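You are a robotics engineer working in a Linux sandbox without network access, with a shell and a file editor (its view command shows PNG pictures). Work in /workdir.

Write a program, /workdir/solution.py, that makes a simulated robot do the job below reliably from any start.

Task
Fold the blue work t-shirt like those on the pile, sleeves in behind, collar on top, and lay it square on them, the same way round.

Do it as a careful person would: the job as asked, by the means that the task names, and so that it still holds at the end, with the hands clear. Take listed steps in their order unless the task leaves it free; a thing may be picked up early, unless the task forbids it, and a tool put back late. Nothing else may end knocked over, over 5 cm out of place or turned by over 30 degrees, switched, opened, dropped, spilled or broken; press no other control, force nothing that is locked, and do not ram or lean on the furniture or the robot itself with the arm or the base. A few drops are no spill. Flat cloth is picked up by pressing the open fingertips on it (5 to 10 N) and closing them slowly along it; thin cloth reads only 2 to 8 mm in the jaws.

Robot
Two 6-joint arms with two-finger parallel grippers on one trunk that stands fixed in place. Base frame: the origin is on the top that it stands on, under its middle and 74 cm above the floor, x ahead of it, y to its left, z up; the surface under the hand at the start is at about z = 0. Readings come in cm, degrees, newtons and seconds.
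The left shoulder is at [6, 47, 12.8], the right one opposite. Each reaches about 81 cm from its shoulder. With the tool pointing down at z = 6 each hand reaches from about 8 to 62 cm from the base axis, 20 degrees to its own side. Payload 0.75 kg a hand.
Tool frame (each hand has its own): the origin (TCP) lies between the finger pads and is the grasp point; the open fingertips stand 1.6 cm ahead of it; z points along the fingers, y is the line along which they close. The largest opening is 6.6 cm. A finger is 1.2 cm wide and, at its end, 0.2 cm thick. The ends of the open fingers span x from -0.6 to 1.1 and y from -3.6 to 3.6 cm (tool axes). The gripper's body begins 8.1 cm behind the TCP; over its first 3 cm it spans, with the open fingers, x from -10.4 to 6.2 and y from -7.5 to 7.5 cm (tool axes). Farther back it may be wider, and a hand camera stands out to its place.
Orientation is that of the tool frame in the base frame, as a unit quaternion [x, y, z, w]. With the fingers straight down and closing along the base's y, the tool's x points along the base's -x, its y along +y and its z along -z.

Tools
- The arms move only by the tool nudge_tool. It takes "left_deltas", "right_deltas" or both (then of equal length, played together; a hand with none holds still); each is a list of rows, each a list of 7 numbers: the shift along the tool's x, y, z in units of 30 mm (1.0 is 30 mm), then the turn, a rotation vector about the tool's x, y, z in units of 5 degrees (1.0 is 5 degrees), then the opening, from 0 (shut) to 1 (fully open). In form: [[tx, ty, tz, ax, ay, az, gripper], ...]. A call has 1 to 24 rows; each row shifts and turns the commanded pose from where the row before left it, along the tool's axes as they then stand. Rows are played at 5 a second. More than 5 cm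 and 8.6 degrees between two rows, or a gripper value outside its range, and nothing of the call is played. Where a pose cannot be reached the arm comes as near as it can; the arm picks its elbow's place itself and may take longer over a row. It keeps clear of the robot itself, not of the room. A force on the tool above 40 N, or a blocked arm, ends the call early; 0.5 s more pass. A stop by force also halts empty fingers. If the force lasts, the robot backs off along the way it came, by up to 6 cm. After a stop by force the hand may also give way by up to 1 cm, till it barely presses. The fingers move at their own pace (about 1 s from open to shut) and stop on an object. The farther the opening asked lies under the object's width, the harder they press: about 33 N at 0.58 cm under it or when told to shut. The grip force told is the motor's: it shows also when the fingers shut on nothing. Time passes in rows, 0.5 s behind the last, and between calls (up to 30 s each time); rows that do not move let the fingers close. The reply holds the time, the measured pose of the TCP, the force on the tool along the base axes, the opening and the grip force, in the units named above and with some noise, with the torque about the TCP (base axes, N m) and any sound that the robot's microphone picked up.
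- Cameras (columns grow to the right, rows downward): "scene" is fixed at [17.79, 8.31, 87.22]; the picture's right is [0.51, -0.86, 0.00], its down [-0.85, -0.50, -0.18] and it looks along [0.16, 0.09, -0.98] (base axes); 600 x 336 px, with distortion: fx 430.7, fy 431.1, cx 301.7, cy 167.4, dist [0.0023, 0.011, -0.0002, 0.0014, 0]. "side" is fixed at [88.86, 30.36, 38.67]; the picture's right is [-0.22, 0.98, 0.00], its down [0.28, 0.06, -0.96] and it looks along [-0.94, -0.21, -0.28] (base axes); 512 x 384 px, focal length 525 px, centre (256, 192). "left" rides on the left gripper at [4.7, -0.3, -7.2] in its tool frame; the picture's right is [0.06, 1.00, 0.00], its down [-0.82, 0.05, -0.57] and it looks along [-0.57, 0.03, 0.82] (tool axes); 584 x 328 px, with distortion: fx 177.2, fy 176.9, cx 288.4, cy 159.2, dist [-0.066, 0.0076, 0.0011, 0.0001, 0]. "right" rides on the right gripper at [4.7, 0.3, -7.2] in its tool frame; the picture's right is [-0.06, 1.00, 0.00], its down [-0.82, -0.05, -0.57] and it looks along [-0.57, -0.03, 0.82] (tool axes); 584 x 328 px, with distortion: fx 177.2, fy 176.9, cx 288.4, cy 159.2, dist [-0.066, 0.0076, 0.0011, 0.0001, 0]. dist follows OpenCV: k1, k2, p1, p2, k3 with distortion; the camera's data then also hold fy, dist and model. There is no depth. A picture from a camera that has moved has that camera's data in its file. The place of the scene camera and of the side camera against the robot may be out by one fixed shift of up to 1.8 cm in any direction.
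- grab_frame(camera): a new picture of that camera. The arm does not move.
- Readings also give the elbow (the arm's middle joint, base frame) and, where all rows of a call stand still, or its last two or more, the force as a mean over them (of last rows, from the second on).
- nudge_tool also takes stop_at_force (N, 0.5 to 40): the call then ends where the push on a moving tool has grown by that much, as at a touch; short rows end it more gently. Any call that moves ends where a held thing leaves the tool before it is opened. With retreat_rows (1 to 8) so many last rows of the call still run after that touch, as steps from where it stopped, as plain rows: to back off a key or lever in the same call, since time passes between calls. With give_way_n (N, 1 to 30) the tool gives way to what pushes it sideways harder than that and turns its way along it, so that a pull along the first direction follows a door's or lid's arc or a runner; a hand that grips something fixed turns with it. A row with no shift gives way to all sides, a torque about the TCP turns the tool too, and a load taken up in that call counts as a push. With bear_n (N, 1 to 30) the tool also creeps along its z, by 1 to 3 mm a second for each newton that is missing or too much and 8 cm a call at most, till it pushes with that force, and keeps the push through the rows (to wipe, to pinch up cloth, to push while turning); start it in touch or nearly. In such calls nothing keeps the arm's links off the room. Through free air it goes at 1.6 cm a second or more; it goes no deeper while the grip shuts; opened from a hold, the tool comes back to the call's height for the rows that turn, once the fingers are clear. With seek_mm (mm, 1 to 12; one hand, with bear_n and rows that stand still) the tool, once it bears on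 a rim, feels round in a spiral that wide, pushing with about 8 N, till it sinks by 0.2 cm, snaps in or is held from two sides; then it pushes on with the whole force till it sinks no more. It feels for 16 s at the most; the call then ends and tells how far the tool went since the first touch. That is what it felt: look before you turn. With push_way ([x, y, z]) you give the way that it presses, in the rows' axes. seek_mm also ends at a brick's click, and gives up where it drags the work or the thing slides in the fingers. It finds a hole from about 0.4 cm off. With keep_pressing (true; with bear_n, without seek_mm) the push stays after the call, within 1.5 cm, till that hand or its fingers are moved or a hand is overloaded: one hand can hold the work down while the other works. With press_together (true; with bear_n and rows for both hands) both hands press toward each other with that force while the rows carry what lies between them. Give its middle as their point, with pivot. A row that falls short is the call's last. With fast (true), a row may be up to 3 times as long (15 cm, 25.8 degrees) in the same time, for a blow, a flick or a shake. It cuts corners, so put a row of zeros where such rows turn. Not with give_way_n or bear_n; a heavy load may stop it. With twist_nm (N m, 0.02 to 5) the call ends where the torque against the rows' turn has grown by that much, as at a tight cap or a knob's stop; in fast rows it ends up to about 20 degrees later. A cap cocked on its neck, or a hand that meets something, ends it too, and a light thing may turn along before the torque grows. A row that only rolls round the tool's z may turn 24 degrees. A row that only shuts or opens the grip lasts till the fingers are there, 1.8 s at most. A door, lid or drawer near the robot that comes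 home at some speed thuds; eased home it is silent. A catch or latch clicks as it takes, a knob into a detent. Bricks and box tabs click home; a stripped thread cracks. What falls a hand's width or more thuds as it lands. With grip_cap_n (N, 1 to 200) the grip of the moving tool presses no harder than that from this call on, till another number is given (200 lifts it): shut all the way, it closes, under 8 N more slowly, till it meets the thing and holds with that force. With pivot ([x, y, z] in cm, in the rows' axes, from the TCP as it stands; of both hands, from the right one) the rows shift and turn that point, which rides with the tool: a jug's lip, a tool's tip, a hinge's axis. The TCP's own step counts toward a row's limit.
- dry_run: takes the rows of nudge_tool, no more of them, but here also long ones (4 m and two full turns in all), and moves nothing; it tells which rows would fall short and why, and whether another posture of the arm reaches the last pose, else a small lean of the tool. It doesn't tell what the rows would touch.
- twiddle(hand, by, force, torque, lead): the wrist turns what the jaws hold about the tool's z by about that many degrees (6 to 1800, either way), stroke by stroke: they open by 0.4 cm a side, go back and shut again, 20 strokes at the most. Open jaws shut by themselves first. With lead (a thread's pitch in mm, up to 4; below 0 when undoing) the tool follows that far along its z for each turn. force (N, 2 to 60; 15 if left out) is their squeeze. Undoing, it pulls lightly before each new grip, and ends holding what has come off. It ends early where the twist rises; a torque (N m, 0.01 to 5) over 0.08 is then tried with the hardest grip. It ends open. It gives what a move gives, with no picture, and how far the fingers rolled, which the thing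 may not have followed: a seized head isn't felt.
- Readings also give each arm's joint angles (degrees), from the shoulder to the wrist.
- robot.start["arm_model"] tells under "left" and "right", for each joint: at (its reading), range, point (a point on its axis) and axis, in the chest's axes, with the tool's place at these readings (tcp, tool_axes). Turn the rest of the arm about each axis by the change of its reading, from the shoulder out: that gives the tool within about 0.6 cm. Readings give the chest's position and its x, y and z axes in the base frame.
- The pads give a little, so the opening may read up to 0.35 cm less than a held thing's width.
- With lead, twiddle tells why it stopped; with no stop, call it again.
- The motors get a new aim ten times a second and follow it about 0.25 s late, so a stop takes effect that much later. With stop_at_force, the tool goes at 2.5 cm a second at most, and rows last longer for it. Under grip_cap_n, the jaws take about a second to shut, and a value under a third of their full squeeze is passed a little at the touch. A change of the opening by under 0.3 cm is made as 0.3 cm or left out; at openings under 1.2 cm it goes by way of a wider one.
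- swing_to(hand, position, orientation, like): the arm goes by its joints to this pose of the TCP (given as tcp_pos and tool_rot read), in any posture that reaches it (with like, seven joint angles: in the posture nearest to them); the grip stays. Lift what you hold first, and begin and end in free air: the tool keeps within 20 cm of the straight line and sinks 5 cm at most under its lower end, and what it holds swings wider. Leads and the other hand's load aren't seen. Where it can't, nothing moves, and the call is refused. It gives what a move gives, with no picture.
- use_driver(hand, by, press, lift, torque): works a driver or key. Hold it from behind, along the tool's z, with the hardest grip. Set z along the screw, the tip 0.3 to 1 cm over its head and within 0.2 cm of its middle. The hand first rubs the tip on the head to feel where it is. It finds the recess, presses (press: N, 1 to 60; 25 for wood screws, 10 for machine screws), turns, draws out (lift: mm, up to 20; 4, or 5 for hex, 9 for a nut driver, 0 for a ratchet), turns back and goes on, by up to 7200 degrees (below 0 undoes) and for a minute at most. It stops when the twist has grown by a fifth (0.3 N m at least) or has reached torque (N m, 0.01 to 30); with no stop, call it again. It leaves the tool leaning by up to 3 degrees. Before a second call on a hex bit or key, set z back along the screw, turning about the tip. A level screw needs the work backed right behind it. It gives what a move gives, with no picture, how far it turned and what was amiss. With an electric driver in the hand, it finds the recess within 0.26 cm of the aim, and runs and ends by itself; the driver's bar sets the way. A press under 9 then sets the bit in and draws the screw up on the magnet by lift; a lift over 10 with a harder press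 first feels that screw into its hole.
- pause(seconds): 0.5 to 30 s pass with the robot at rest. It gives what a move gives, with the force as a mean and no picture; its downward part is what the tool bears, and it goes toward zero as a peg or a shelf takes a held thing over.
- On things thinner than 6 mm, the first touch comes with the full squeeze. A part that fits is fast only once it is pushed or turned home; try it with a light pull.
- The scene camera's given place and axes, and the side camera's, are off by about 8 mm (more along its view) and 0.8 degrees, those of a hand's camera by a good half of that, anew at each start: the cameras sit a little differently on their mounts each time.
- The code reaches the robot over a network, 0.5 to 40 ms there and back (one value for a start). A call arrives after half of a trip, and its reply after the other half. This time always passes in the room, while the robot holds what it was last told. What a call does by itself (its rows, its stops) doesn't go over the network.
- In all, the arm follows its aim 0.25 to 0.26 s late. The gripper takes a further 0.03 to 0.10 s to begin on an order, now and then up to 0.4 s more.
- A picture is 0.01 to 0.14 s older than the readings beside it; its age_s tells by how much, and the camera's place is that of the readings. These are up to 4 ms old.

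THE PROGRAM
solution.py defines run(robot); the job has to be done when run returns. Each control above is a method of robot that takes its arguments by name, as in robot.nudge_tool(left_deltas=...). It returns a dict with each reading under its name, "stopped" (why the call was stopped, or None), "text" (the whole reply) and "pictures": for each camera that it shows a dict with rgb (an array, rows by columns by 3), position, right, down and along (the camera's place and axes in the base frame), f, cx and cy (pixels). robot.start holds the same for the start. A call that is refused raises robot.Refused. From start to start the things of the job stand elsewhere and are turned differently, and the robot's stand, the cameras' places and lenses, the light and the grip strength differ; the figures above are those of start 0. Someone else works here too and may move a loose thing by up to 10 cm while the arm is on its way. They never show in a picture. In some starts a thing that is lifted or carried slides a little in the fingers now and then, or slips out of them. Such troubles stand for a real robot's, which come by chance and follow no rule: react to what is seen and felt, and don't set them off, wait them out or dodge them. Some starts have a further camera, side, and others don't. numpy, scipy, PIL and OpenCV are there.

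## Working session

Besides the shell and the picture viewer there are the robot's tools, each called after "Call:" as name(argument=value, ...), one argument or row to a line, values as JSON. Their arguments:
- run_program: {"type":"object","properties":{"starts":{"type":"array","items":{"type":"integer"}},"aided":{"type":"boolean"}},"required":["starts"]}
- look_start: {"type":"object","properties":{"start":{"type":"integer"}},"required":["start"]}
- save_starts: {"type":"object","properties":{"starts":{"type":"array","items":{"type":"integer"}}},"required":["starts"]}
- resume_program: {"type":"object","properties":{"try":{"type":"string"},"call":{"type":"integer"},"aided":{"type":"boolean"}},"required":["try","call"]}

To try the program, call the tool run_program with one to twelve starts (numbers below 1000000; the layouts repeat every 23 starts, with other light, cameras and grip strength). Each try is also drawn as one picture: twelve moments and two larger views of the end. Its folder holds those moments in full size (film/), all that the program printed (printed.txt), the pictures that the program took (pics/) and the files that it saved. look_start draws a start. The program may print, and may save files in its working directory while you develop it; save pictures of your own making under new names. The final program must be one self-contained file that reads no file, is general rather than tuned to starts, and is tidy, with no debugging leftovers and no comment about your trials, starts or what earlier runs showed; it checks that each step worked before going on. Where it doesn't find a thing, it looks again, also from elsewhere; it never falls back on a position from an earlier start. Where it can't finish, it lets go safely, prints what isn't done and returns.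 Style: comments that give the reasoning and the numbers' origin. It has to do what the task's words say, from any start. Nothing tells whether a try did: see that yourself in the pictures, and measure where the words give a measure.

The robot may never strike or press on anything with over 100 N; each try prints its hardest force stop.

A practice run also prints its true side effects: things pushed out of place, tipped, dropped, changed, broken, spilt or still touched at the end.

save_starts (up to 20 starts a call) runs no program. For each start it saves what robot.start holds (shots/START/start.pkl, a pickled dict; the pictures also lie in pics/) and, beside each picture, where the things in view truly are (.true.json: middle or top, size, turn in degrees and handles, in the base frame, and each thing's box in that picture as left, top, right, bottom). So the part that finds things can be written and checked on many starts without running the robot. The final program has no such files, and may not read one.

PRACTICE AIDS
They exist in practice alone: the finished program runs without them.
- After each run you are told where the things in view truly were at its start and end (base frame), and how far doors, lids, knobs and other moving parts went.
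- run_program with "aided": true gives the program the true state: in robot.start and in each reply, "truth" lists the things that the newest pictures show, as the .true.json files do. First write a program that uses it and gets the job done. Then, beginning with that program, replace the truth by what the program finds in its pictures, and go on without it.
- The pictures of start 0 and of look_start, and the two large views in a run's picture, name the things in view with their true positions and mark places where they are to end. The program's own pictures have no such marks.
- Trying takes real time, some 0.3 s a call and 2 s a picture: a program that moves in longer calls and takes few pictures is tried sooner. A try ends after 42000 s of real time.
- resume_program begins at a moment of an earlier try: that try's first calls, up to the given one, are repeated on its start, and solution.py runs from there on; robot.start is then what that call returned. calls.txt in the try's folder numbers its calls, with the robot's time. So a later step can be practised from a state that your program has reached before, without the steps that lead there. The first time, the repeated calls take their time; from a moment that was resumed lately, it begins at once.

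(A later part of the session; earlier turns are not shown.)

```bash
cd /workdir && sed -n 1,420p src/job.py
```

```text
from shove import *
import copy

LOOKOUT = {h: [30, 50 * SIGN[h], 40, -90 * SIGN[h], 1, 0, 0] for h in BOTH}
INK_U, INK_V = -.5, 18.4
PACKET_LENGTH = 37.2
HEM_HALF = 29.6
FOUR_LAYERS = .53
PATIENCE = 900
SHOULDER_HOLD = 17.2, 7.1
FOLD_U = -14.2
DIAGONAL = 66.
LEAN = 14
PATIENCE = 330  # DBG
U, V = SHIRT.u, SHIRT.v

def inward(plan, tip):
    near = GRID[plan.cloth & (np.linalg.norm(GRID - tip, axis=-1) < 4)]
    if not len(near):
        raise Stopped('no cloth where it should lie')
    return unit(near.mean(0) - tip)

def bluntness(plan, scale=3):
    return np.where(plan.cloth, cv2.GaussianBlur(plan.cloth.astype(np.float32), (0, 0), scale * PX), np.inf)

def tips(plan):
    """Tips of the cloth's outline, the sharpest first."""
    around, found = bluntness(plan), []
    around = np.where(around < .45, around - .7 * bluntness(plan, 10).clip(0, 1), np.inf)
    while len(found) < 6 and around.min() < np.inf:
        found.append(GRID[np.unravel_index(around.argmin(), around.shape)])
        around[np.linalg.norm(GRID - found[-1], axis=-1) < 8] = np.inf
    return found

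def hem_corners(plan):
    part = np.hypot(U - HALF_BODY, V - LENGTH) < 22
    points = SHIRT.points[part] - [HALF_BODY, -LENGTH]
    pose, share = plan.fit(points, SHIRT.normals[part], plan.search(points, SHIRT.normals[part], range(0, 360, 10)))
    log('  # corner', rr(pose), round(share, 2))  # DBG
    return [pose[:2]] if share > .9 else []

def at_tip(plan, tip, inset):
    into = inward(plan, tip)
    return (*(tip + inset * into), angle(into) + 90)

def edge_at(plan, pose, side, v):
    """u of the cloth's edge on one side."""
    return local(pose, plan.rim(spot(pose, 0, v), pose[2] + 90 - 90 * side))[0]

def find_print(plan, pose, least=7):
    """Middle and direction of the white line of print near where it belongs, or None."""
    u, v = np.moveaxis(local(pose, GRID) * [1, -1], -1, 0)
    chest = plan.cloth & (plan.distance < -1.5) & (np.abs(u) < 15) & (np.abs(v - INK_V - 1) < 10)
    white = plan.ink(chest)[0] if chest.any() else []
    log('  # ink', len(white) / PX**2, round(least, 1))  # DBG
    if len(white) < least * PX**2:
        return None
    white = local(pose, white)
    slope = np.polyfit(*white.T, 1)[0]
    return np.r_[placed(pose, np.percentile(white, [4, 96], axis=0).mean(0)), pose[2] + np.degrees(np.arctan(slope))]

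def shows_back(plan, pose):
    """Whether the place of the print is in view and bare."""
    line = np.array([spot(pose, u, INK_V) for u in range(-8, 9)])
    in_view = (sample(plan.trusted, line) * (sample(plan.distance, line) < -3)).mean()
    return in_view > .3 and find_print(plan, pose, 6 * in_view) is None

def find_open(plan):
    """Pose of the hem of a shirt that lies open with its collar toward +y, and how well it fits."""
    part = (U > -12) & (U < 30)
    pose = plan.search(SHIRT.points[part], SHIRT.normals[part], range(-30, 31, 5), (np.zeros(2), np.array([31, 32]), 25))
    pose, whole = plan.fit_part(part, pose)
    hem, hem_share = plan.fit_part((U > -10) & (V > 40), pose)
    top, top_share = plan.fit_near(SHIRT, pose, 14, 4, 15)
    return hem, hem_share, top, top_share

class Job:
    def __init__(s, robot):
        s.robot, s.arms = robot, Arms(robot)
        s.table = s.pile = s.scene = None
        s.misses, s.on_pile = 0, False

    def mirror(s, views=()):
        s.arms.swap()
        for v in (s.scene, *views):
            v.mirror()
        s.table = s.table[[0, 1, 3, 2]]
        s.pile, s.home = mirrored(s.pile), mirrored(s.home)

    def face_pile(s, views=()):
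        if s.home[1] < 0:
            s.mirror(views)

    def shoot(s, hands, lean=0):
        a, poses = s.arms, {h: LOOKOUT[h][:6] + [lean * SIGN[h]] for h in hands}
        if any(np.abs(a.pose[h] - poses[h]).max() > 1 for h in hands):
            a.go(*[{h: [None, None, 18]} for h in hands if a.pose[h][2] < 9], poses, step=13)
        cameras = ['scene'] * (not lean) + [a.name[h] for h in hands]
        replies = [s.robot.grab_frame(camera=c) for c in cameras]
        remember(s, replies)  # DBG
        return [View(r['pictures'][c], a.side) for r, c in zip(replies, cameras)]

    def views(s, hands=BOTH):
        views = s.shoot(hands)
        views[0].pos, views[0].axes = s.scene.pos, s.scene.axes
        if hands:
            register(views[1:], np.array([HAND_SPREAD] * len(hands)), s.table)
        return views

    def look(s, hands=BOTH, z=.4, hanging=False):
        return Plan(s.views(hands), s.table, z, s.pile, hanging)

    def survey(s):
        s.arms.go({h: [None, None, max(28, s.arms.pose[h][2])] for h in BOTH})
        outward = s.shoot(BOTH, 22)
        views = s.shoot(BOTH) + outward
        s.table = register(views, np.array([SCENE_SPREAD] + [HAND_SPREAD] * 4))
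        s.scene = copy.copy(views[0])
        s.pile = find_pile(views, s.table)
        if s.pile is None:
            raise Stopped('the pile is not to be seen')
        s.home = s.pile.copy()
        log('  # table', rr(s.table), 'pile', rr(s.pile), 1.0, [v.marks for v in views])  # DBG
        return views

    def far_edge(s):
        return np.nan_to_num(s.table[0], nan=70)

    def refind_pile(s, views):
        top = PILE_TOP + 2 * s.on_pile
        seen = find_pile(views, s.table, s.pile, top)
        if seen is None:
            outward = s.shoot(BOTH, 22)
            register(outward, np.array([HAND_SPREAD] * 2), s.table)
            seen = find_pile(views + outward, s.table, s.pile, top)
        if seen is None:
            raise Stopped('the pile is not to be seen')
        log('  # pile', rr(seen), 'wanted', rr(s.pile), 1)  # DBG
        s.pile = seen

    def push_pile(s, shove, hand, lean):
        """One shove; tells whether it ran to its end."""
        a, start, done = s.arms, s.pile, False
        _, touch, facing = shoved(start, shove, .5)
        off = wrap(facing - azimuth(hand, touch))
        off -= 180 * np.sign(off) * (abs(off) + abs(facing - shoved(start, shove)[2]) > 135)
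        twist = azimuth(hand, touch) + off - facing
        def at(share, clear, z=2.3 - lean / 70, **how):
            _, touch, facing = shoved(start, shove, share)
            return {hand: [*(touch - clear * heading(facing)), z, facing + twist, 1, *lean * heading(facing)], **how}
        path = 20 * np.linalg.norm(shoved(start, shove, .05)[1] - shoved(start, shove, 0)[1])
        marks = [m for m in (1, 2.4) if m < path - .5] + list(np.linspace(min(4.2, path), path, 1 + int(path / 2.2)))
        try:
            a.go(at(0, 4, 21, ease=56), at(0, 4, 11, ease=57), at(0, 4, 4.2, step=3), ease=58.8)
            s.pile = shoved(start, shove, .3)[0]
            a.go(at(0, 3), at(0, 1, rows=2), *[at(m / path, 1) for m in marks], {'rows': 1}, ease=58.8)
            s.pile, done = shoved(start, shove)[0], True
        except Stopped as why:
            log('STOPPED push', why)  # DBG
        back, z = a.pose[hand][:2] - 3 * heading(a.pose[hand][3] - twist), max(4, a.pose[hand][2])
        a.go({hand: [*back, z], 'ease': 58.8}, {hand: [*back, max(22, z)], 'step': 7}, {hand: LOOKOUT[hand]})
        return done

    def slide_pile(s, goal, slack, views):
        goal, slack, route, barred = np.array(goal, float), np.array(slack, float), None, []
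        s.refind_pile(views)
        for count in range(12):
            if misfit(s.pile, goal, slack) < 1 + .1 * np.clip(count - 3, 0, 4):
                break
            if route is None:
                from_cloth = Plan(views, s.table, pile=s.pile, hanging=True).distance
                route = Route(goal, slack, s.table, np.maximum(from_cloth, 99 * s.on_pile), LEAN * s.on_pile)
            move = route.next_shove(s.pile, barred)
            if move is None:
                break
            log('  # shove', rr(s.pile), rr(move[0]), move[1], 'goal', rr(goal))  # DBG
            barred = [] if s.push_pile(*move, route.lean) else barred + [move[0][0]]
            views = s.views()
            s.refind_pile(views)
        if misfit(s.pile, goal, slack) > 1.8:
            raise Stopped('the pile does not slide into place')
        return views

    def make_room(s, views):
        s.face_pile(views)
        if s.pile[1] < 49:
            y = min(54, np.nan_to_num(s.table[2], nan=99) - 17.2)
            views = s.slide_pile([39, y, 90 * np.sign(wrap(s.home[2]))], [4.5, 2.5, 10], views)
        return views

    def middle(s, margin=0.):
        return np.sign(s.pile[1]) * min(np.clip(abs(s.pile[1]) - 51, -3, 0), -margin)

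    def pair(s, x, y, z, span):
        return {h: [np.broadcast_to(x, 2)[i], y + SIGN[h] * span / 2, z, None, 0, 0, 0] for i, h in enumerate(BOTH)}

    def stretch(s, x, y, z, span, step, most):
        a = s.arms
        way = s.pair(x, y, z, span)
        a.go({h: [None, None, max(15, a.pose[h][2]), None, 0] for h in BOTH}, {h: way[h][:3] + [OUT, 0, 0, 0] for h in BOTH}, step=7)
        while True:
            a.check(BOTH)
            reached = np.linalg.norm(a.at(P) - a.at(N))
            if span - reached > 2 or span >= most:
                log('  # span', round(reached, 1))  # DBG
                return reached
            span += step
            a.go(s.pair(x, y, z, span))

    def lift(s, hand, place):
        """Pinches one spot, lifts it, and mirrors so that N holds it."""
        a = s.arms
        a.pinch({hand: (*place, 20 * np.cos(np.radians(place[2] - 90 - azimuth(hand, place))))}, gap=.55, above=14)
        s.misses = 0
        if hand == P:
            s.mirror()
        if a.pose[P][4] == 0:
            a.release([P])
        a.go({N: [None, None, 25, None, 0]}, step=6)

    def take_corner(s, views):
        s.face_pile(views)
        plan = Plan(views, s.table, pile=s.pile, hanging=True)
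        spots = [at_tip(plan, tip, 2.6) for tip in hem_corners(plan) + tips(plan)]
        note('heap', plan, dots=[p[:2] for p in spots[:2]])  # DBG
        choices = [(min(BOTH, key=lambda h: max(radius(h, p[:2]), 62) + SIGN[h] + 99 * (not can_pinch(h, p))), p) for p in spots if p[0] < s.far_edge() - 2]
        choices = [choice for choice in choices if can_pinch(*choice)]
        if not choices:
            raise Stopped('no corner of the shirt is in reach')
        s.misses += 1
        s.lift(*choices[(s.misses - 1) % len(choices)])

    def free_tip(s):
        """A place for P on the part of the trailed shirt that lies nearest to the robot, or None."""
        plan = s.look([P], hanging=True)
        spots = [(p[0] + .5 * abs(p[1] - s.middle(6)) + 2 * rank, p) for rank, p in enumerate(at_tip(plan, tip, 2.6) for tip in tips(plan)) if can_pinch(P, p)]
        note('sleeve', plan, dots=[min(spots)[1][:2]] if spots else [])  # DBG
        return min(spots)[1] if spots else None

    def take_tail(s):
        a = s.arms
        a.go({N: [None, None, max(25, a.pose[N][2]), None, 0, 0, 0]}, {N: [28, -24, 77, OUT], P: LOOKOUT[P]}, step=8)
        for top, start in (75, -9), (61, 2), (47, 10):
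            a.go({N: [27, start, top, OUT], 'step': 4}, {'rows': 3}, {N: [34, start - 31, top - 26, OUT]}, step=4.9)
            a.check([N])
            plan = s.look([P], hanging=True)
            cloth = GRID[plan.cloth]
            if len(cloth):
                place = at_tip(plan, cloth[(cloth @ [-.2, 1]).argmax()], 3.)
                note('tail', plan, dots=[place[:2]])  # DBG
                if can_pinch(P, place) and place[1] > start - 20:
                    a.pinch({P: place}, gap=.6)
                    return s.stretch(36, s.middle(5), 52, top - 21, 4.5, 76)
        raise Stopped('the tail is not to be seen')

    def find_shoulder(s):
        """With the diagonal trailed over the table; mirrors so that N has the hem's corner."""
        views, part, found = s.views([]), (U < 9) & (V < 40), []
        corner = np.array([2 - HALF_BODY, 2 - LENGTH])
        for _ in range(2):
            plan, held = Plan(views, s.table, pile=s.pile), s.arms.at(N)[:2]
            pose = plan.search(SHIRT.points[part], SHIRT.normals[part], range(30, 66, 5), (corner, held, 7))
            pose = plan.fit_part((U < 8) & (U > -30) & (V < 14), pose)[0]
            collar, shoulder = (plan.traces(pose, part) for part in ((np.abs(U) < 9) & (V < 5), (U < -9) & (U > -30) & (V < 14)))
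            back = shows_back(Plan(views, s.table + [9, 0, 0, 0], pile=s.pile), pose)
            places = [(*spot(pose, -u, .68 * u - 5.2), pose[2] + 34) for u in (32, 28, 24) if back]
            places = [p for p in places if sample(plan.distance, [p])[0] < -1] + [(*spot(pose, -SHOULDER_HOLD[0], SHOULDER_HOLD[1]), pose[2] + 20)]
            place = next((p for p in places if can_pinch(P, p)), None)
            likely = 36 < pose[2] < 60 and np.linalg.norm(placed(pose, corner) - held) < 16.5 and place is not None
            found.append((likely * (collar > .72) * (shoulder > .68) * (collar + shoulder), place, back))
            note('lobe' + str(len(found)), plan, [placed(pose, SHIRT.corners)], [place[:2]] if place else [], pose=pose, share=found[-1][0], back=back, collar=collar, shoulder=shoulder, d=np.linalg.norm(placed(pose, corner) - held))  # DBG
            s.mirror(views)
        score, place, back = max(found, key=lambda f: f[0])
        if score > found[0][0]:
            s.mirror()
        return (place, not back) if score else (None, False)

    def trail(s, span):
        a, y, far = s.arms, s.middle(6), min(s.far_edge() + 7, 67)
        a.go(s.pair(22, y, 50, span), {'rows': 2}, *[s.pair(x, y, z, span) for x, z in ((40, 30), (56, 12), (far, 6))], step=4.9)
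        a.check(BOTH)
        found = s.find_shoulder()
        a.go(*[s.pair(far - back, s.middle(6), z, span - slack) for back, z, slack in ((8, 13, 2), (18, 14, 4), (19, 5, 20))], step=6)
        a.release([P])
        return found

    def lay(s, span):
        a, y, ends = s.arms, s.middle(), np.array([13.5, 10.5])
        a.go(s.pair(66, y, 52, span), {'rows': 2}, step=5)
        a.check(BOTH)
        a.go(*[s.pair(ends + x, y, z, span) for x, z in ((39, 33), (19, 11), (5, 3), (0, 2.2))], step=4.9)
        a.release(BOTH)

    def lay_from_corner(s):
        a, by_sleeve, stale = s.arms, False, False
        while True:
            s.mind_time()
            span = s.take_tail()
            if span < DIAGONAL or stale:
                a.release([N], up=4)
                s.mirror()
                by_sleeve = stale = False
                continue
            if by_sleeve:
                s.mirror()
            place, on_chest = s.trail(span)
            if on_chest:
                a.pinch({P: place})
                span = s.stretch(46, s.middle(), 54, 50, 4, 66)
                if 49 < span < 64.7:
                    return s.lay(span - 1)
                a.release([P], up=4)
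                by_sleeve = False
            else:
                place = place or s.free_tip()
                by_sleeve, stale = place is not None, place is None
                if by_sleeve:
                    s.lift(P, place)

    def mind_time(s):
        if s.arms.last['time'] > PATIENCE:
            raise Stopped('the shirt has not come to lie flat in time')

    def find_flat(s, views):
        """If the shirt lies open: its plan and its hem's pose, mirrored so that the collar is toward +y."""
        for _ in range(2):
            plan = Plan(views, s.table, pile=s.pile)
            hem, hem_share, top, top_share = find_open(plan)
            if plan.area > 1500 and hem_share > .6:  # DBG
                ink = find_print(plan, hem); note('laid', plan, [placed(top, SHIRT.points[V < 30]), placed(hem, SHIRT.points[V > 35])], hem=hem, top=top, shares=[hem_share, top_share], ink=[] if ink is None else local(hem, ink[:2]), near=[edge_at(plan, hem, -1, v) for v in (37, 55)])  # DBG
            if plan.area > 2000 and hem_share > .75:
                return plan, hem
            s.mirror(views)
        return None, None

    def spread(s, views):
        while True:
            plan, hem = s.find_flat(views)
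            corner = None
            if plan:
                ink = find_print(plan, hem)
                wide = max(edge_at(plan, hem, -1, v) for v in (37, 55)) < -18.5
                if wide and ink is not None and np.linalg.norm(ink[:2] - spot(hem, 0, INK_V - 1)) < 5:
                    return plan, hem
                side = 1 if ink is None else -1
                corner = (*spot(hem, edge_at(plan, hem, side, LENGTH - 4) - 2 * side, LENGTH - 2.5), hem[2] + 45 * side)
            s.mind_time()
            if corner and can_pinch(N, corner) and corner[0] < s.far_edge() - 2 and not s.misses:
                s.misses += 1
                s.lift(N, corner)
            else:
                s.take_corner(views)
            s.lay_from_corner()
            views = s.views()

    def rod(s):
        """Poses for both hands that carry what they hold as on a rod; and the rod's present middle and direction."""
        a = s.arms
        between, twist = a.pose[P][:2] - a.pose[N][:2], {h: a.pose[h][3] for h in BOTH}
        length, held = np.linalg.norm(between), 90 + wrap(angle(between) - 90)
        def line(middle, z, turn, stretch, toe=0., lean=0.):
            return {h: [*(middle + SIGN[h] * (length + stretch) / 2 * heading(turn)), z, twist[h] + turn - held, 0,
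                        *(lean * heading(turn - 90) - SIGN[h] * toe * heading(turn))] for h in BOTH}
        return line, a.pose[N][:2] + between / 2, held

    def double(s, plan, hem):
        a, v = s.arms, LENGTH - HEM_HALF
        near, far = (spot(hem, edge_at(plan, hem, side, v) - 1.7 * side, v) for side in (-1, 1))
        across = heading(hem[2])
        near += across * max(0, 9.5 - near[0])
        far -= across * max(0, far[0] - s.far_edge() + 2)
        note('tuck', plan, dots=[near, far])  # DBG
        if not (can_pinch(P, near) and can_pinch(N, far)):
            raise Stopped('the side seams are out of reach')
        a.pinch({P: (*near, hem[2] + 90), N: (*far, hem[2] + 90, 0, 180 * (s.home[1] < 0))})
        s.face_pile()
        line, middle, held = s.rod()
        start, end = np.array([[43., 3.], [27., -35.]])
        turn = angle(start - end) + 90
        swing = [line(middle + (start - middle) * k, 43, held + (turn - held) * k, 2) for k in np.linspace(0, 1, 3 + int(abs(turn - held) / 12))]
        a.go(line(middle, 10, held, 1), *swing, {'rows': 4}, step=4.9, ease=58.5)
        a.check(BOTH)
        snap(s, 'hang', ('scene', 'side'))  # DBG
        way = (0, 40, 2), (9, 26, 2), (24, 13, 2), (33, 5.5, 1.5), (36.5, 3.2, 1), (41.5, 3, .5)
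        a.go(*[line(start + d * unit(end - start), z, turn, stretch) for d, z, stretch in way], {'rows': 1}, step=4, ease=58.5)
        a.release(BOTH)
        return np.r_[start + 3.5 * unit(end - start), turn - 180]

    def see_doubled(s, views, guess):
        """Pose of the doubled shirt's neck, its length, and the two places to take it by."""
        plan = Plan(views, s.table, .7, s.pile)
        ends = [plan.rim(spot(guess, u, 22), guess[2] - 90) for u in (-12, 12)]
        pose = np.r_[guess[:2], angle(ends[1] - ends[0])]
        ink = find_print(plan, pose)
        if ink is None:
            note('doubled', plan)  # DBG
            raise Stopped('the chest is not on top')
        pose[:2] = ink[:2] - turned([INK_U * s.arms.side, -INK_V], pose[2])
        top, share = plan.fit_part((np.abs(U) < 16) & (V < 7), pose)
        length = -local(pose, np.mean(ends, 0))[1]
        foot = spot(pose, np.clip(edge_at(plan, pose, 1, length - 3) - HALF_BODY, -2.5, 2.5), length)
        neck = top[:2] if share > .7 else pose[:2]
        raw = pose  # DBG
        pose = np.r_[neck, angle(neck - foot) - 90]
        length = np.linalg.norm(neck - foot)
        end = plan.rim(spot(pose, FOLD_U, 22), pose[2] - 90) + 2.2 * heading(pose[2] + 90)
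        holds = {P: spot(pose, FOLD_U, 12.5), N: end}
        sides = np.array([[edge_at(plan, pose, side, v) for v in (10, 20, length - 4)] for side in (-1, 1)])  # DBG
        note('doubled', plan, [placed(pose, SHIRT.points[V < 30])], list(holds.values()), pose=pose, raw=raw, top=top, share=share, length=length, ink=[*local(pose, ink[:2]), ink[2] - pose[2]], left=sides[0], right=sides[1])  # DBG
        if abs(length - PACKET_LENGTH) > 5:
            raise Stopped('the cross fold is out of place')
        return pose, length, holds

    def fetch_pile(s, views, pose):
        reach = max(spot(pose, u, v)[1] for u, v in ((-20, 6), (-7, 0), (7, 0)))
        return s.slide_pile([37, max(25.5, reach + 23), 0], [2.5, 3.5, 10], views)

    def neck_of_print(s, views, z):
        """Pose of the neck of the top shirt on the pile, as its print tells it; None if that is not in view."""
        ink = find_print(Plan(views, s.table, z), np.r_[spot(s.pile, 0, -FOLDED_LENGTH / 2), s.pile[2]])
```

```bash
cd /workdir && sed -n 420,570p src/job.py
```

```text
        ink = find_print(Plan(views, s.table, z), np.r_[spot(s.pile, 0, -FOLDED_LENGTH / 2), s.pile[2]])
        return None if ink is None else np.r_[spot(ink, -INK_U * s.arms.side, -INK_V), ink[2]]

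    def fold_sides(s, views, pose, length, holds):
        a, neck = s.arms, np.r_[spot(s.pile, 0, -FOLDED_LENGTH / 2), s.pile[2]]
        printed = s.neck_of_print(views, PILE_TOP)
        if printed is not None and misfit(printed, neck, [4, 3, 10]) < 1:
            neck += .8 * (printed - neck)
        s.neck = neck
        goal = np.r_[spot(neck, 0, (FOLDED_LENGTH - length) / 2), neck[2]]
        note('ready', Plan(views, s.table, PILE_TOP), [placed(s.pile, PILE.points)], list(holds.values()), pose=pose, pile=s.pile, neck=neck, printed=[] if printed is None else printed)  # DBG
        a.pinch({P: (*holds[P], pose[2], 12), N: (*holds[N], pose[2])}, gap=.95, z=.1, least=.26)
        for lower in (3, 6):
            if a.opening(P) < FOUR_LAYERS:
                a.release([P], up=3)
                a.pinch({P: (*(holds[P] + lower * heading(pose[2] - 90)), pose[2], 12)}, gap=.95, z=-.1, above=4, least=.26)
        s.lay_on_pile(pose, goal)

    def lay_on_pile(s, pose, goal):
        a = s.arms
        line, middle, held = s.rod()
        turn, v = held + wrap(goal[2] - pose[2]), -local(pose, middle)[1]
        def over(w, z, lean=0.):
            return line(spot(goal, 0, v) + w * heading(turn - 90), PILE_TOP + z, turn, .8, 8, lean)
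        lifted = [line(middle + out * heading(held - 90), z, held, .8, 8) for out, z in ((0, 10), (9, 40), (10, 56))]
        s.on_pile = True
        a.go(*lifted, over(-7.3, 51), {'rows': 4}, step=4.5, ease=58.5)
        a.check(BOTH)
        snap(s, 'above')  # DBG
        a.go(over(13, 33), {'rows': 1}, step=3.5, ease=58.5)
        snap(s, 'reverse')  # DBG
        try:
            a.go(over(3, 23, 10), over(-3.3, 11.5, 25), over(-9.2, 5, 32), over(-13.2, 2.8, 32), {'rows': 1}, step=3.5, ease=58.5)
        except Stopped as why:
            log('STOPPED down', why)  # DBG
            if max(a.pose[h][2] for h in BOTH) > PILE_TOP + 6:
                raise
        snap(s, 'down')  # DBG
        a.release(BOTH)

    def flaw(s, views):
        """What is wrong with the shirt as it lies on the pile, or None."""
        hull, neck = Plan(views, s.table, PILE_TOP + 1.5, hanging=True), s.neck_of_print(views, PILE_TOP + 2.5)
        outline = local(np.r_[spot(s.neck, 0, FOLDED_LENGTH / 2), s.neck[2]], GRID[hull.cloth])
        beyond = np.percentile(outline @ SIDES.T, 99.8, axis=0) - [14.3, 14.3, 18.6, 18.6] if len(outline) else np.full(4, 99)
        note('done', hull, [placed(s.pile, PILE.points)], pile=s.pile, neck=[] if neck is None else [*local(s.neck, neck[:2]), neck[2] - s.neck[2]], beyond=beyond)  # DBG
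        snap(s, 'end', ('side',))  # DBG
        if neck is None:
            return 'the chest is not on top'
        if misfit(neck, s.neck, [3.2, 3.2, 11]) > 1:
            return 'the collar is not over the one below'
        if beyond.max() > 2.6:
            return 'the shirt sticks out over the pile'

    def recover(s):
        """Leaves the shirt in N alone if the table is clear for it, else on the table."""
        a = s.arms
        held = [h for h in BOTH if a.holds(h)]
        if any(a.pose[h][0] > s.far_edge() - 10 for h in held):
            a.go({h: [min(a.pose[h][0], s.far_edge() - 14), None, max(15, a.pose[h][2])] for h in held}, step=6)
        if held == [P]:
            s.mirror()
        for h in (P,) if held else BOTH:
            if a.pose[h][4] < 1:
                a.release([h], up=4)
            a.go({h: [max(15, a.pose[h][0]), None, max(22, a.pose[h][2])]}, {h: LOOKOUT[h]})
        if s.on_pile and not held:
            s.take_off_pile()
        if a.holds(N) and abs(s.pile[1]) < 44:
            s.put_down()
        s.on_pile = False

    def put_down(s):
        a, y = s.arms, -20 * np.sign(s.pile[1])
        a.go({N: [None, None, max(25, a.pose[N][2]), None, 0, 0, 0]}, {N: [28, -10, 72, OUT]}, {N: [32, y, 55, OUT]}, {N: [30, y, 12, OUT]}, step=6)
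        a.release([N])

    def take_off_pile(s):
        views = s.views()
        if Plan(views, s.table, pile=s.pile, hanging=True).area > 300:
            return s.take_corner(views)
        s.face_pile()
        s.arms.pinch({P: (*spot(s.pile, 0, 5), s.pile[2])}, z=PILE_TOP + .4, gap=.7)
        s.mirror()

    def fold(s, views):
        """From any state of the table to the shirt on the pile; tells what is wrong with it there."""
        guess = s.double(*s.spread(s.make_room(views)))
        views = s.views()
        first = s.see_doubled(views, guess)
        views = s.fetch_pile(views, first[0])
        again = s.see_doubled(views, first[0])
        s.fold_sides(views, *(again if np.linalg.norm(again[2][N] - first[2][N]) > 2.5 else first))
        return s.flaw(s.views())

    def begin_again(s):
        s.recover()
        if s.arms.holds(N):
            s.lay_from_corner()
        views = s.views()
        s.refind_pile(views)
        return views

    def let_go(s):
        """Lays down over the table whatever a hand still holds."""
        a = s.arms
        if any(a.holds(h) for h in BOTH):
            s.recover()
        if a.holds(N):
            s.put_down()

def attempt(step, *arguments):
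    """Runs a step; gives its result and, if it broke off, the reason."""
    try:
        return step(*arguments), None
    except (Stopped, ValueError) as why:
        log('STOPPED', why, '' if isinstance(why, Stopped) else __import__('traceback').format_exc())  # DBG
        return None, str(why)

def insist(step, *arguments):
    for _ in range(3):
        result, trouble = attempt(step, *arguments)
        if not trouble:
            break
    return result, trouble

def run(robot):
    job = Job(robot)
    views, trouble = insist(job.survey)
    if trouble:
        return print('Not begun:', trouble)
    for again in range(25):
        flaw, trouble = attempt(lambda: job.fold(job.begin_again() if again else views))
        if flaw: log('STOPPED flaw', flaw)  # DBG
        if not (flaw or trouble) or job.arms.last['time'] > PATIENCE - 150 * bool(flaw):
            break
    if trouble and job.arms.last['time'] > PATIENCE: return  # DBG
    insist(job.let_go)
    if flaw or trouble:
        print('The shirt is not folded neatly on the pile:', flaw or trouble)
    trouble = insist(lambda: job.slide_pile(job.home, [2.3, 2.3, 14], job.views()))[1]
    if trouble:
        print('The pile is not back in its place:', trouble)
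    snap(job, 'final', ('scene', 'side', 'left', 'right'))  # DBG
```

```bash
cd /workdir && cat src/vision.py src/sight.py
```

```text
import cv2, numpy as np
from scipy.optimize import least_squares
from scipy.spatial.transform import Rotation as Rot
from scipy import ndimage

UNSEEN, TABLE, CLOTH, BEYOND = 0, 1, 2, 3
PLATES = np.array([[6., 47.], [6., -47.]])
PLATE_HALF = 10.2
PX = 4.
MAP_X, MAP_Y = (-26., 82.), (-100., 100.)
GRID = np.stack(np.meshgrid(np.arange(*MAP_X, 1 / PX), np.arange(*MAP_Y, 1 / PX), indexing='ij'), -1)

def unit(v):
    v = np.asarray(v, float)
    return v / np.maximum(np.linalg.norm(v, axis=-1, keepdims=True), 1e-9)
def heading(deg):
    return np.stack([np.cos(np.radians(deg)), np.sin(np.radians(deg))], -1)
def angle(v):
    return float(np.degrees(np.arctan2(v[1], v[0])))
def cell(p):
    return (np.asarray(p, float)[..., :2] - [MAP_X[0], MAP_Y[0]]) * PX
def sample(image, p, order=0):
    return ndimage.map_coordinates(image, np.moveaxis(cell(p), -1, 0), order=order, mode='constant')

class View:
    def __init__(s, picture, side):
        s.flip = np.array([1., side, 1.])
        s.pos = np.array(picture['position'], float) * s.flip
        s.axes = np.array([picture[k] for k in ('right', 'down', 'along')], float) * s.flip
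        s.focal = np.array([picture['f'], picture.get('fy', picture['f'])])
        s.centre = np.array([picture['cx'], picture['cy']])
        s.dist = np.array(picture.get('dist', np.zeros(5)), float)
        rgb = cv2.GaussianBlur(np.asarray(picture['rgb'], np.float32), (0, 0), .7) + 3
        patch = s.read(rgb, GRID[cell([5, 0]).astype(int)[0]:cell([48, 0]).astype(int)[0]:4, 220:580:4], 0).reshape(-1, 3)
        patch = patch[patch.min(1) > 0]
        light = patch.sum(1)
        white = np.median(patch[light >= .8 * np.percentile(light, 95)], 0)
        s.rgb = rgb / white
        smooth = cv2.GaussianBlur(s.rgb, (0, 0), .8)
        blue, green = np.log(smooth[..., 2] / smooth[..., 0]), np.log(smooth[..., 1] / smooth[..., 0])
        light = s.rgb.mean(2)
        s.label = np.full(light.shape, UNSEEN, np.uint8)
        s.label[(blue < -.17) & (light > .15)] = BEYOND
        s.label[blue > .22] = CLOTH
        s.label[(blue > .22) & (green > .5)] = BEYOND
        s.label[(light > .64) & (np.abs(blue) < .17)] = TABLE
        s.edges = {k: s.outline(k) for k in (TABLE, CLOTH)}
    def mirror(s):
        s.pos, s.axes = s.pos * [1, -1, 1], s.axes * [1, -1, 1]
    def pixel(s, p, z):
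        q = (np.concatenate([p[..., :2], np.full_like(p[..., :1], z)], -1) - s.pos) @ s.axes.T
        xy = q[..., :2] / np.maximum(q[..., 2:], 1e-3)
        r = (xy * xy).sum(-1, keepdims=True)
        px = xy * (1 + s.dist[0] * r + s.dist[1] * r * r) * s.focal + s.centre
        return np.where(r < 6, px, -99).astype(np.float32)
    def read(s, image, p, z, how=cv2.INTER_LINEAR):
        return cv2.remap(image, s.pixel(p, z), None, how)
    def rays(s, px):
        K = np.array([[s.focal[0], 0, s.centre[0]], [0, s.focal[1], s.centre[1]], [0, 0, 1]])
        xy = cv2.undistortPoints(px.reshape(-1, 1, 2).astype(float), K, s.dist).reshape(-1, 2)
        return np.c_[xy, np.ones(len(xy))]
    def outline(s, kind):
        """Border of one kind: ray of each point, ray of a neighbour along the border and outside it, and what lies outside"""
        soft = cv2.GaussianBlur((s.label == kind).astype(np.float32), (0, 0), 1.2)
        gx, gy = cv2.Sobel(soft, cv2.CV_32F, 1, 0, scale=1 / 8), cv2.Sobel(soft, cv2.CV_32F, 0, 1, scale=1 / 8)
        inside = (soft > .5).astype(np.uint8)
        rim = inside > cv2.erode(inside, np.ones((3, 3), np.uint8))
        rim[:4], rim[-4:], rim[:, :4], rim[:, -4:] = 0, 0, 0, 0
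        v, u = np.nonzero(rim & (np.hypot(gx, gy) > .15))
        if not len(v): v, u = np.array([5]), np.array([5])
        g = np.c_[gx[v, u], gy[v, u]]
        out = -unit(g)
        px = np.c_[u, v] + out * ((soft[v, u] - .5) / np.maximum(np.linalg.norm(g, axis=1), .1))[:, None]
        beyond = ndimage.map_coordinates(s.label, (px + 3.5 * out).T[::-1], order=0, mode='nearest')
        return s.rays(px), s.rays(px + out[:, ::-1] * [1, -1]), s.rays(px + out), beyond
    def ground(s, rays, z, nudge=np.zeros(6)):
        d = rays @ s.axes @ Rot.from_rotvec(np.radians(nudge[:3])).as_matrix().T
        o = s.pos + nudge[3:]
        return o[:2] + d[:, :2] * ((o[2] - z) / np.maximum(-d[:, 2], .05))[:, None]
    def border(s, kind, z, nudge=np.zeros(6)):
        rays, along, out, beyond = s.edges[kind]
        p = s.ground(rays, z, nudge)
        t = unit(s.ground(along, z, nudge) - p)
        n = t[:, ::-1] * [1, -1]
        return p, n * np.sign(((s.ground(out, z, nudge) - p) * n).sum(1))[:, None], beyond
    def settle(s, nudge):
        s.axes, s.pos = s.axes @ Rot.from_rotvec(np.radians(nudge[:3])).as_matrix().T, s.pos + nudge[3:]

SIDES = np.array([[1., 0], [-1, 0], [0, 1], [0, -1]])
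SIDE_FROM = (44., 0., 40., 40.)
OCTAGON = heading(np.array([-135., -90, -45, 0, 45, 90, 135]))

def mode(values, width):
    v = np.sort(values)
    count = np.searchsorted(v, v + width) - np.arange(len(v))
    i = count.argmax()
    return float(np.median(v[i:i + count[i]])), int(count[i])

def register(views, spreads, table=None):
    """Correct the views' poses by the base plates and the table's edges."""
    fixed = table is not None
    table = np.array(table, float) if fixed else np.full(4, np.nan)
    x = np.zeros((len(views), 6))
    for gate in (6., 4., 2.5, 1.2, .7):
        found, seen = [], [[] for _ in SIDES]
        for i, v in enumerate(views):
            p, n, beyond = v.border(TABLE, .2, x[i])
            close = np.linalg.norm(p - v.pos[:2], axis=1) < 1.7 * v.pos[2]
            for centre in PLATES:
                for normal in OCTAGON:
                    d = p - centre
                    ok = close & (beyond == UNSEEN) & (n @ normal < -.95) & (np.abs(d @ [normal[1], -normal[0]]) < 3.2 + gate) & (np.abs(d @ normal - PLATE_HALF) < gate)
                    if ok.sum() >= 4:
                        middle, count = mode(d[ok] @ normal, 1.)
                        ok &= np.abs(d @ normal - middle) < .6
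                        found.append((i, v.edges[TABLE][0][ok], normal, centre @ normal + PLATE_HALF, None, min(1, count / 15)))
            for k, normal in enumerate(SIDES):
                ok = close & (beyond == BEYOND) & (n @ normal > .96) & (p @ normal > SIDE_FROM[k])
                if fixed:
                    ok &= np.abs(p @ normal - table[k]) < 2 * gate
                if ok.sum() >= 25:
                    middle, count = mode(p[ok] @ normal, gate)
                    ok &= np.abs(p @ normal - middle) < gate
                    if count >= 25:
                        found.append((i, v.edges[TABLE][0][ok], normal, None, k, 1.5))
                        seen[k].append(middle)
        if not fixed:
            table = np.array([np.median(m) if m else np.nan for m in seen])
        found = [(i, rays[::max(1, len(rays) // 25)], *rest) for i, rays, *rest in found]
        def residuals(z):
            nudges, sides = z[:-4].reshape(-1, 6), z[-4:]
            r = [((views[i].ground(rays, .2, nudges[i]) @ normal) - (at if k is None else sides[k])) * weight / .15 / np.sqrt(len(rays))
                 for i, rays, normal, at, k, weight in found]
            return np.concatenate(r + [(nudges / spreads).ravel(), (sides - np.nan_to_num(table)) * (20 if fixed else .01)])
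        z = least_squares(residuals, np.r_[x.ravel(), np.nan_to_num(table)], loss='soft_l1', max_nfev=8).x
        x = z[:-4].reshape(-1, 6)
        if not fixed:
            table = np.where(np.isnan(table), np.nan, z[-4:])
    for v, nudge in zip(views, x):
        v.settle(nudge)
    for i, v in enumerate(views):
        v.nudge = x[i]
        v.marks = (sum(f[0] == i and f[4] is None for f in found), sum(f[0] == i and f[4] is not None for f in found))
    return table
SCENE_SPREAD = np.array([.7, .7, .7, 1.2, 1.2, 1.6])
HAND_SPREAD = np.array([3., 3., 3., .6, .6, .6])
from vision import *

class Outline:
    """A closed pattern outline as points 1 cm apart with outward normals. Axes: across the shirt, and toward its collar."""
    def __init__(s, half):
        half = np.array(half, float) * [1, -1]
        s.corners = np.r_[half, half[::-1] * [-1, 1]]
        points, normals = [], []
        for a, b in zip(s.corners, np.roll(s.corners, -1, 0)):
            n = int(round(np.linalg.norm(b - a)))
            points += [a + (b - a) * (k + .5) / n for k in range(n)]
            normals += [unit(b - a)[::-1] * [-1, 1]] * n
        s.points, s.normals = np.array(points), np.array(normals)
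        s.u, s.v = s.points[:, 0], -s.points[:, 1]

TOP = [(0, 1.8), (4, 1.4), (7.3, 0), (8.8, 1.6)]
LENGTH, HALF_BODY, HALF_FOLDED, FOLDED_LENGTH = 65., 23.5, 14., 35.4
SHIRT = Outline(TOP + [(20.3, 6), (36.5, 17), (28, 28.5), (23.7, 25.5), (HALF_BODY, LENGTH)])
PILE = Outline(np.array(TOP + [(HALF_FOLDED, 4.2), (13.2, FOLDED_LENGTH)]) - [0, FOLDED_LENGTH / 2])
PILE_TOP = 5.9

def turned(p, deg):
    c, s = heading(deg)
    return np.asarray(p, float) @ np.array([[c, s], [-s, c]])
def placed(pose, p):
    return turned(p, pose[2]) + pose[:2]
def local(pose, p):
    return turned(np.asarray(p, float) - pose[:2], -pose[2])
def spot(pose, u, v):
    return placed(pose, [u, -v])
def wrap(deg, turn=360):
    return (deg + turn / 2) % turn - turn / 2
def mirrored(pose):
    return np.array([pose[0], -pose[1], wrap(180 - pose[2])])
def signed_distance(mask):
    inside, outside = (cv2.distanceTransform(m.astype(np.uint8), cv2.DIST_L2, 5) for m in (mask, ~mask))
    return cv2.GaussianBlur(np.where(mask, .5 - inside, outside - .5) / PX, (0, 0), 1.)
def filled(polygon):
    mask = np.zeros(GRID.shape[:2], np.uint8)
    cv2.fillPoly(mask, [np.round(cell(polygon)[:, ::-1] * 16).astype(np.int32)], 1, shift=4)
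    return mask > 0
PILE_DISTANCE = signed_distance(filled(PILE.corners + [25, 0]))
def from_pile(pose, p):
    q = cell(local(pose, p) + [25, 0])
    return ndimage.map_coordinates(PILE_DISTANCE, np.moveaxis(q, -1, 0), order=1, mode='nearest')

class Plan:
    """The cloth at one height, seen from above and merged from all views."""
    def __init__(s, views, table, z=.4, pile=None, hanging=False):
        s.views = views
        vote, weight, free = (np.zeros(GRID.shape[:2], np.float32) for _ in range(3))
        s.rgb, colour_weight = np.zeros((*GRID.shape[:2], 3), np.float32), vote + 1e-6
        for v in views:
            says = cv2.GaussianBlur(np.float32([0, -1, 1, -1])[v.label], (0, 0), .7)
            says = v.read(says, GRID, z)
            if pile is not None:
                rim = placed(pile, PILE.corners * 1.1)
                shadow = np.r_[rim, v.pos[:2] + (rim - v.pos[:2]) * v.pos[2] / (v.pos[2] - PILE_TOP - 1)]
                says[filled(cv2.convexHull(shadow.astype(np.float32))[:, 0])] = 0
            sharp = (v.focal[0] * v.pos[2] / (((GRID - v.pos[:2])**2).sum(-1) + v.pos[2]**2))**3
            vote, weight, free = vote + says * sharp, weight + np.abs(says) * sharp, np.minimum(free, says)
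            s.rgb += v.read(v.rgb, GRID, z) * (np.abs(says) * sharp)[..., None]
            colour_weight += np.abs(says) * sharp
        s.rgb /= colour_weight[..., None]
        far, _, left, right = np.nan_to_num(table, nan=99) - .7
        x, y = GRID[..., 0], GRID[..., 1]
        top = (x < min(far, 70)) & (x > 1.5) & (y < left) & (y > -right) & (np.hypot(x, y) > 5)
        s.known = top & (weight > .3)
        cloth = s.known & (vote > 0)
        if hanging:
            cloth &= free > -.5
        cloth = ndimage.binary_fill_holes(cv2.morphologyEx(cloth.astype(np.uint8), cv2.MORPH_OPEN, np.ones((3, 3), np.uint8)))
        parts, count = ndimage.label(cloth)
        sizes = np.bincount(parts.ravel(), minlength=2)[1:] / PX**2
        s.cloth = np.isin(parts, 1 + np.flatnonzero(sizes > max(15, .15 * sizes.max())))
        s.known |= s.cloth
        s.area = s.cloth.sum() / PX**2
        s.evidence = np.where(s.cloth, 1., np.where(s.known, -1., 0.)).astype(np.float32)
        nearest = ndimage.distance_transform_edt(~s.known, return_distances=False, return_indices=True)
        s.distance = signed_distance(s.cloth[tuple(nearest)]).clip(-99, 99)
        s.slope = np.gradient(cv2.GaussianBlur(s.distance, (0, 0), 2.), 1 / PX)
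        s.trusted = cv2.erode(s.known.astype(np.uint8), np.ones((3, 3), np.uint8))

    def search(s, points, normals, turns, anchor=None, solid=None):
        """Pose at which cloth lies just inside the given outline points and none just outside."""
        step, reach = int(PX), int(np.linalg.norm(points, axis=1).max()) + 5
        coarse = cv2.GaussianBlur(s.evidence, (0, 0), 2.)[::step, ::step]
        best = -np.inf, None
        for turn in turns:
            kernel = np.zeros((2 * reach + 1,) * 2, np.float32)
            for offset in (-3, -1.2, 1.2, 3):
                np.add.at(kernel, tuple(np.round(turned(points + offset * normals, turn) + reach).astype(int).T), -np.sign(offset) / 4 / len(points))
            if solid is not None:
                np.add.at(kernel, tuple(np.round(turned(solid, turn) + reach).astype(int).T), 1 / len(solid))
            score = cv2.filter2D(coarse, -1, kernel, borderType=cv2.BORDER_CONSTANT)
            if anchor is not None:
                point, at, slack = anchor
                score -= .1 * (np.linalg.norm(GRID[::step, ::step] + turned(point, turn) - at, axis=-1) / slack)**2
            i = np.unravel_index(score.argmax(), score.shape)
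            if score[i] > best[0]:
                best = score[i], np.r_[GRID[::step, ::step][i], turn]
        return best[1]

    def fit(s, points, normals, pose, weights=1.):
        """Refine a pose; also gives the share of the points in view that lie within 1 cm of the cloth's edge."""
        pose, middle = np.array(pose, float), np.average(points, 0, np.ones(len(points)) * weights)
        for gate in (3, 3, 2, 2, 1.5, 1, 1, .7, .7, .7):
            p, n, pivot = placed(pose, points), turned(normals, pose[2]), placed(pose, middle)
            miss, seen = sample(s.distance, p, 1), sample(s.trusted, p) * weights
            facing = (np.stack([sample(g, p, 1) for g in s.slope], -1) * n).sum(1) > .6
            w = seen * facing / (1 + (miss / gate)**2)**2
            arm = p - pivot
            J = np.c_[n, np.radians(arm[:, 0] * n[:, 1] - arm[:, 1] * n[:, 0])]
            move = np.linalg.solve(J.T @ (J * w[:, None]) + np.diag([.5, .5, .02]), -J.T @ (w * miss))
            pose[2] += move[2]
            pose[:2] = pivot + move[:2] - turned(middle, pose[2])
        return pose, float((seen * facing * (np.abs(miss) < 1)).sum() / max(seen.sum(), .6 * np.sum(np.ones(len(points)) * weights)))

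    def fit_near(s, outline, pose, u, v, radius):
        return s.fit(outline.points, outline.normals, pose, np.exp(-(np.hypot(outline.u - u, outline.v - v) / radius)**4))

    def fit_part(s, part, pose):
        return s.fit(SHIRT.points[part], SHIRT.normals[part], pose)

    def traces(s, pose, part):
        """Share of a part of the pattern that lies within 1 cm of an edge in view."""
        p = placed(pose, SHIRT.points[part])
        return float((sample(s.trusted, p) * (np.abs(sample(s.distance, p, 1)) < 1)).mean())

    def rim(s, start, direction):
        """Where the cloth ends, going from start in this direction (degrees): the median of three rays 1 cm apart."""
        steps = np.arange(0, 60, .1)
        rays = start + np.arange(-1, 2)[:, None, None] * heading(direction + 90) + steps[:, None] * heading(direction)
        outside = sample(s.distance, rays, 1) >= 0
        outside[:, -1] = True
        return start + np.median(steps[outside.argmax(1)]) * heading(direction)

    def ink(s, within):
        """Places of the white and of the yellow lettering."""
        red, blue = s.rgb[..., 0], s.rgb[..., 2]
        inked = within & (red > 1.6 * np.median(red[within]))
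        yellow = inked & (red > 1.15 * blue)
        return GRID[inked & (blue > 1.25 * np.median(blue[within]))], GRID[yellow]

def find_pile(views, table, guess=None, top=PILE_TOP):
    plan = Plan(views, table, top)
    solid = np.mgrid[-12:12.1:2, -14:16.1:2].reshape(2, -1).T * [1, -1]
    if guess is None:
        pose = plan.search(PILE.points, PILE.normals, range(0, 360, 6), solid=solid)
        white, yellow = plan.ink(plan.cloth & (from_pile(pose, GRID) < -4))
        if len(white) and len(yellow) and local(pose, white.mean(0))[1] < local(pose, yellow.mean(0))[1]:
            pose[2] += 180
    else:
        pose = plan.search(PILE.points, PILE.normals, guess[2] + np.arange(-48, 49, 6), (np.zeros(2), guess[:2], 10), solid)
    for gate in (4, 2, 1.2):
        rims, weights = [], []
        for v in views:
            rays, _, _, beyond = v.edges[TABLE]
            p = np.stack([v.ground(rays, z) for z in np.linspace(.6, top - .4, 4)])
            ok = (np.abs(from_pile(pose, p).min(0)) < gate) & (beyond == CLOTH)
            rims.append(p[:, ok])
            weights.append(np.full(ok.sum(), v.focal[0] / np.linalg.norm(v.pos - [*pose[:2], 0]) / 5))
        rims, weights = np.concatenate(rims, 1), np.concatenate(weights)
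        if len(weights) < 40:
            return None
        pose = least_squares(lambda q: from_pile(q, rims).min(0) * weights, pose, loss='cauchy', f_scale=.4, diff_step=1e-3, x_scale=[1, 1, 4]).x
    pose[2] = wrap(pose[2])
    inside = sample(plan.evidence, placed(pose, solid))
    return pose if (inside > 0).mean() > .25 and (inside < 0).mean() < .1 else None
```

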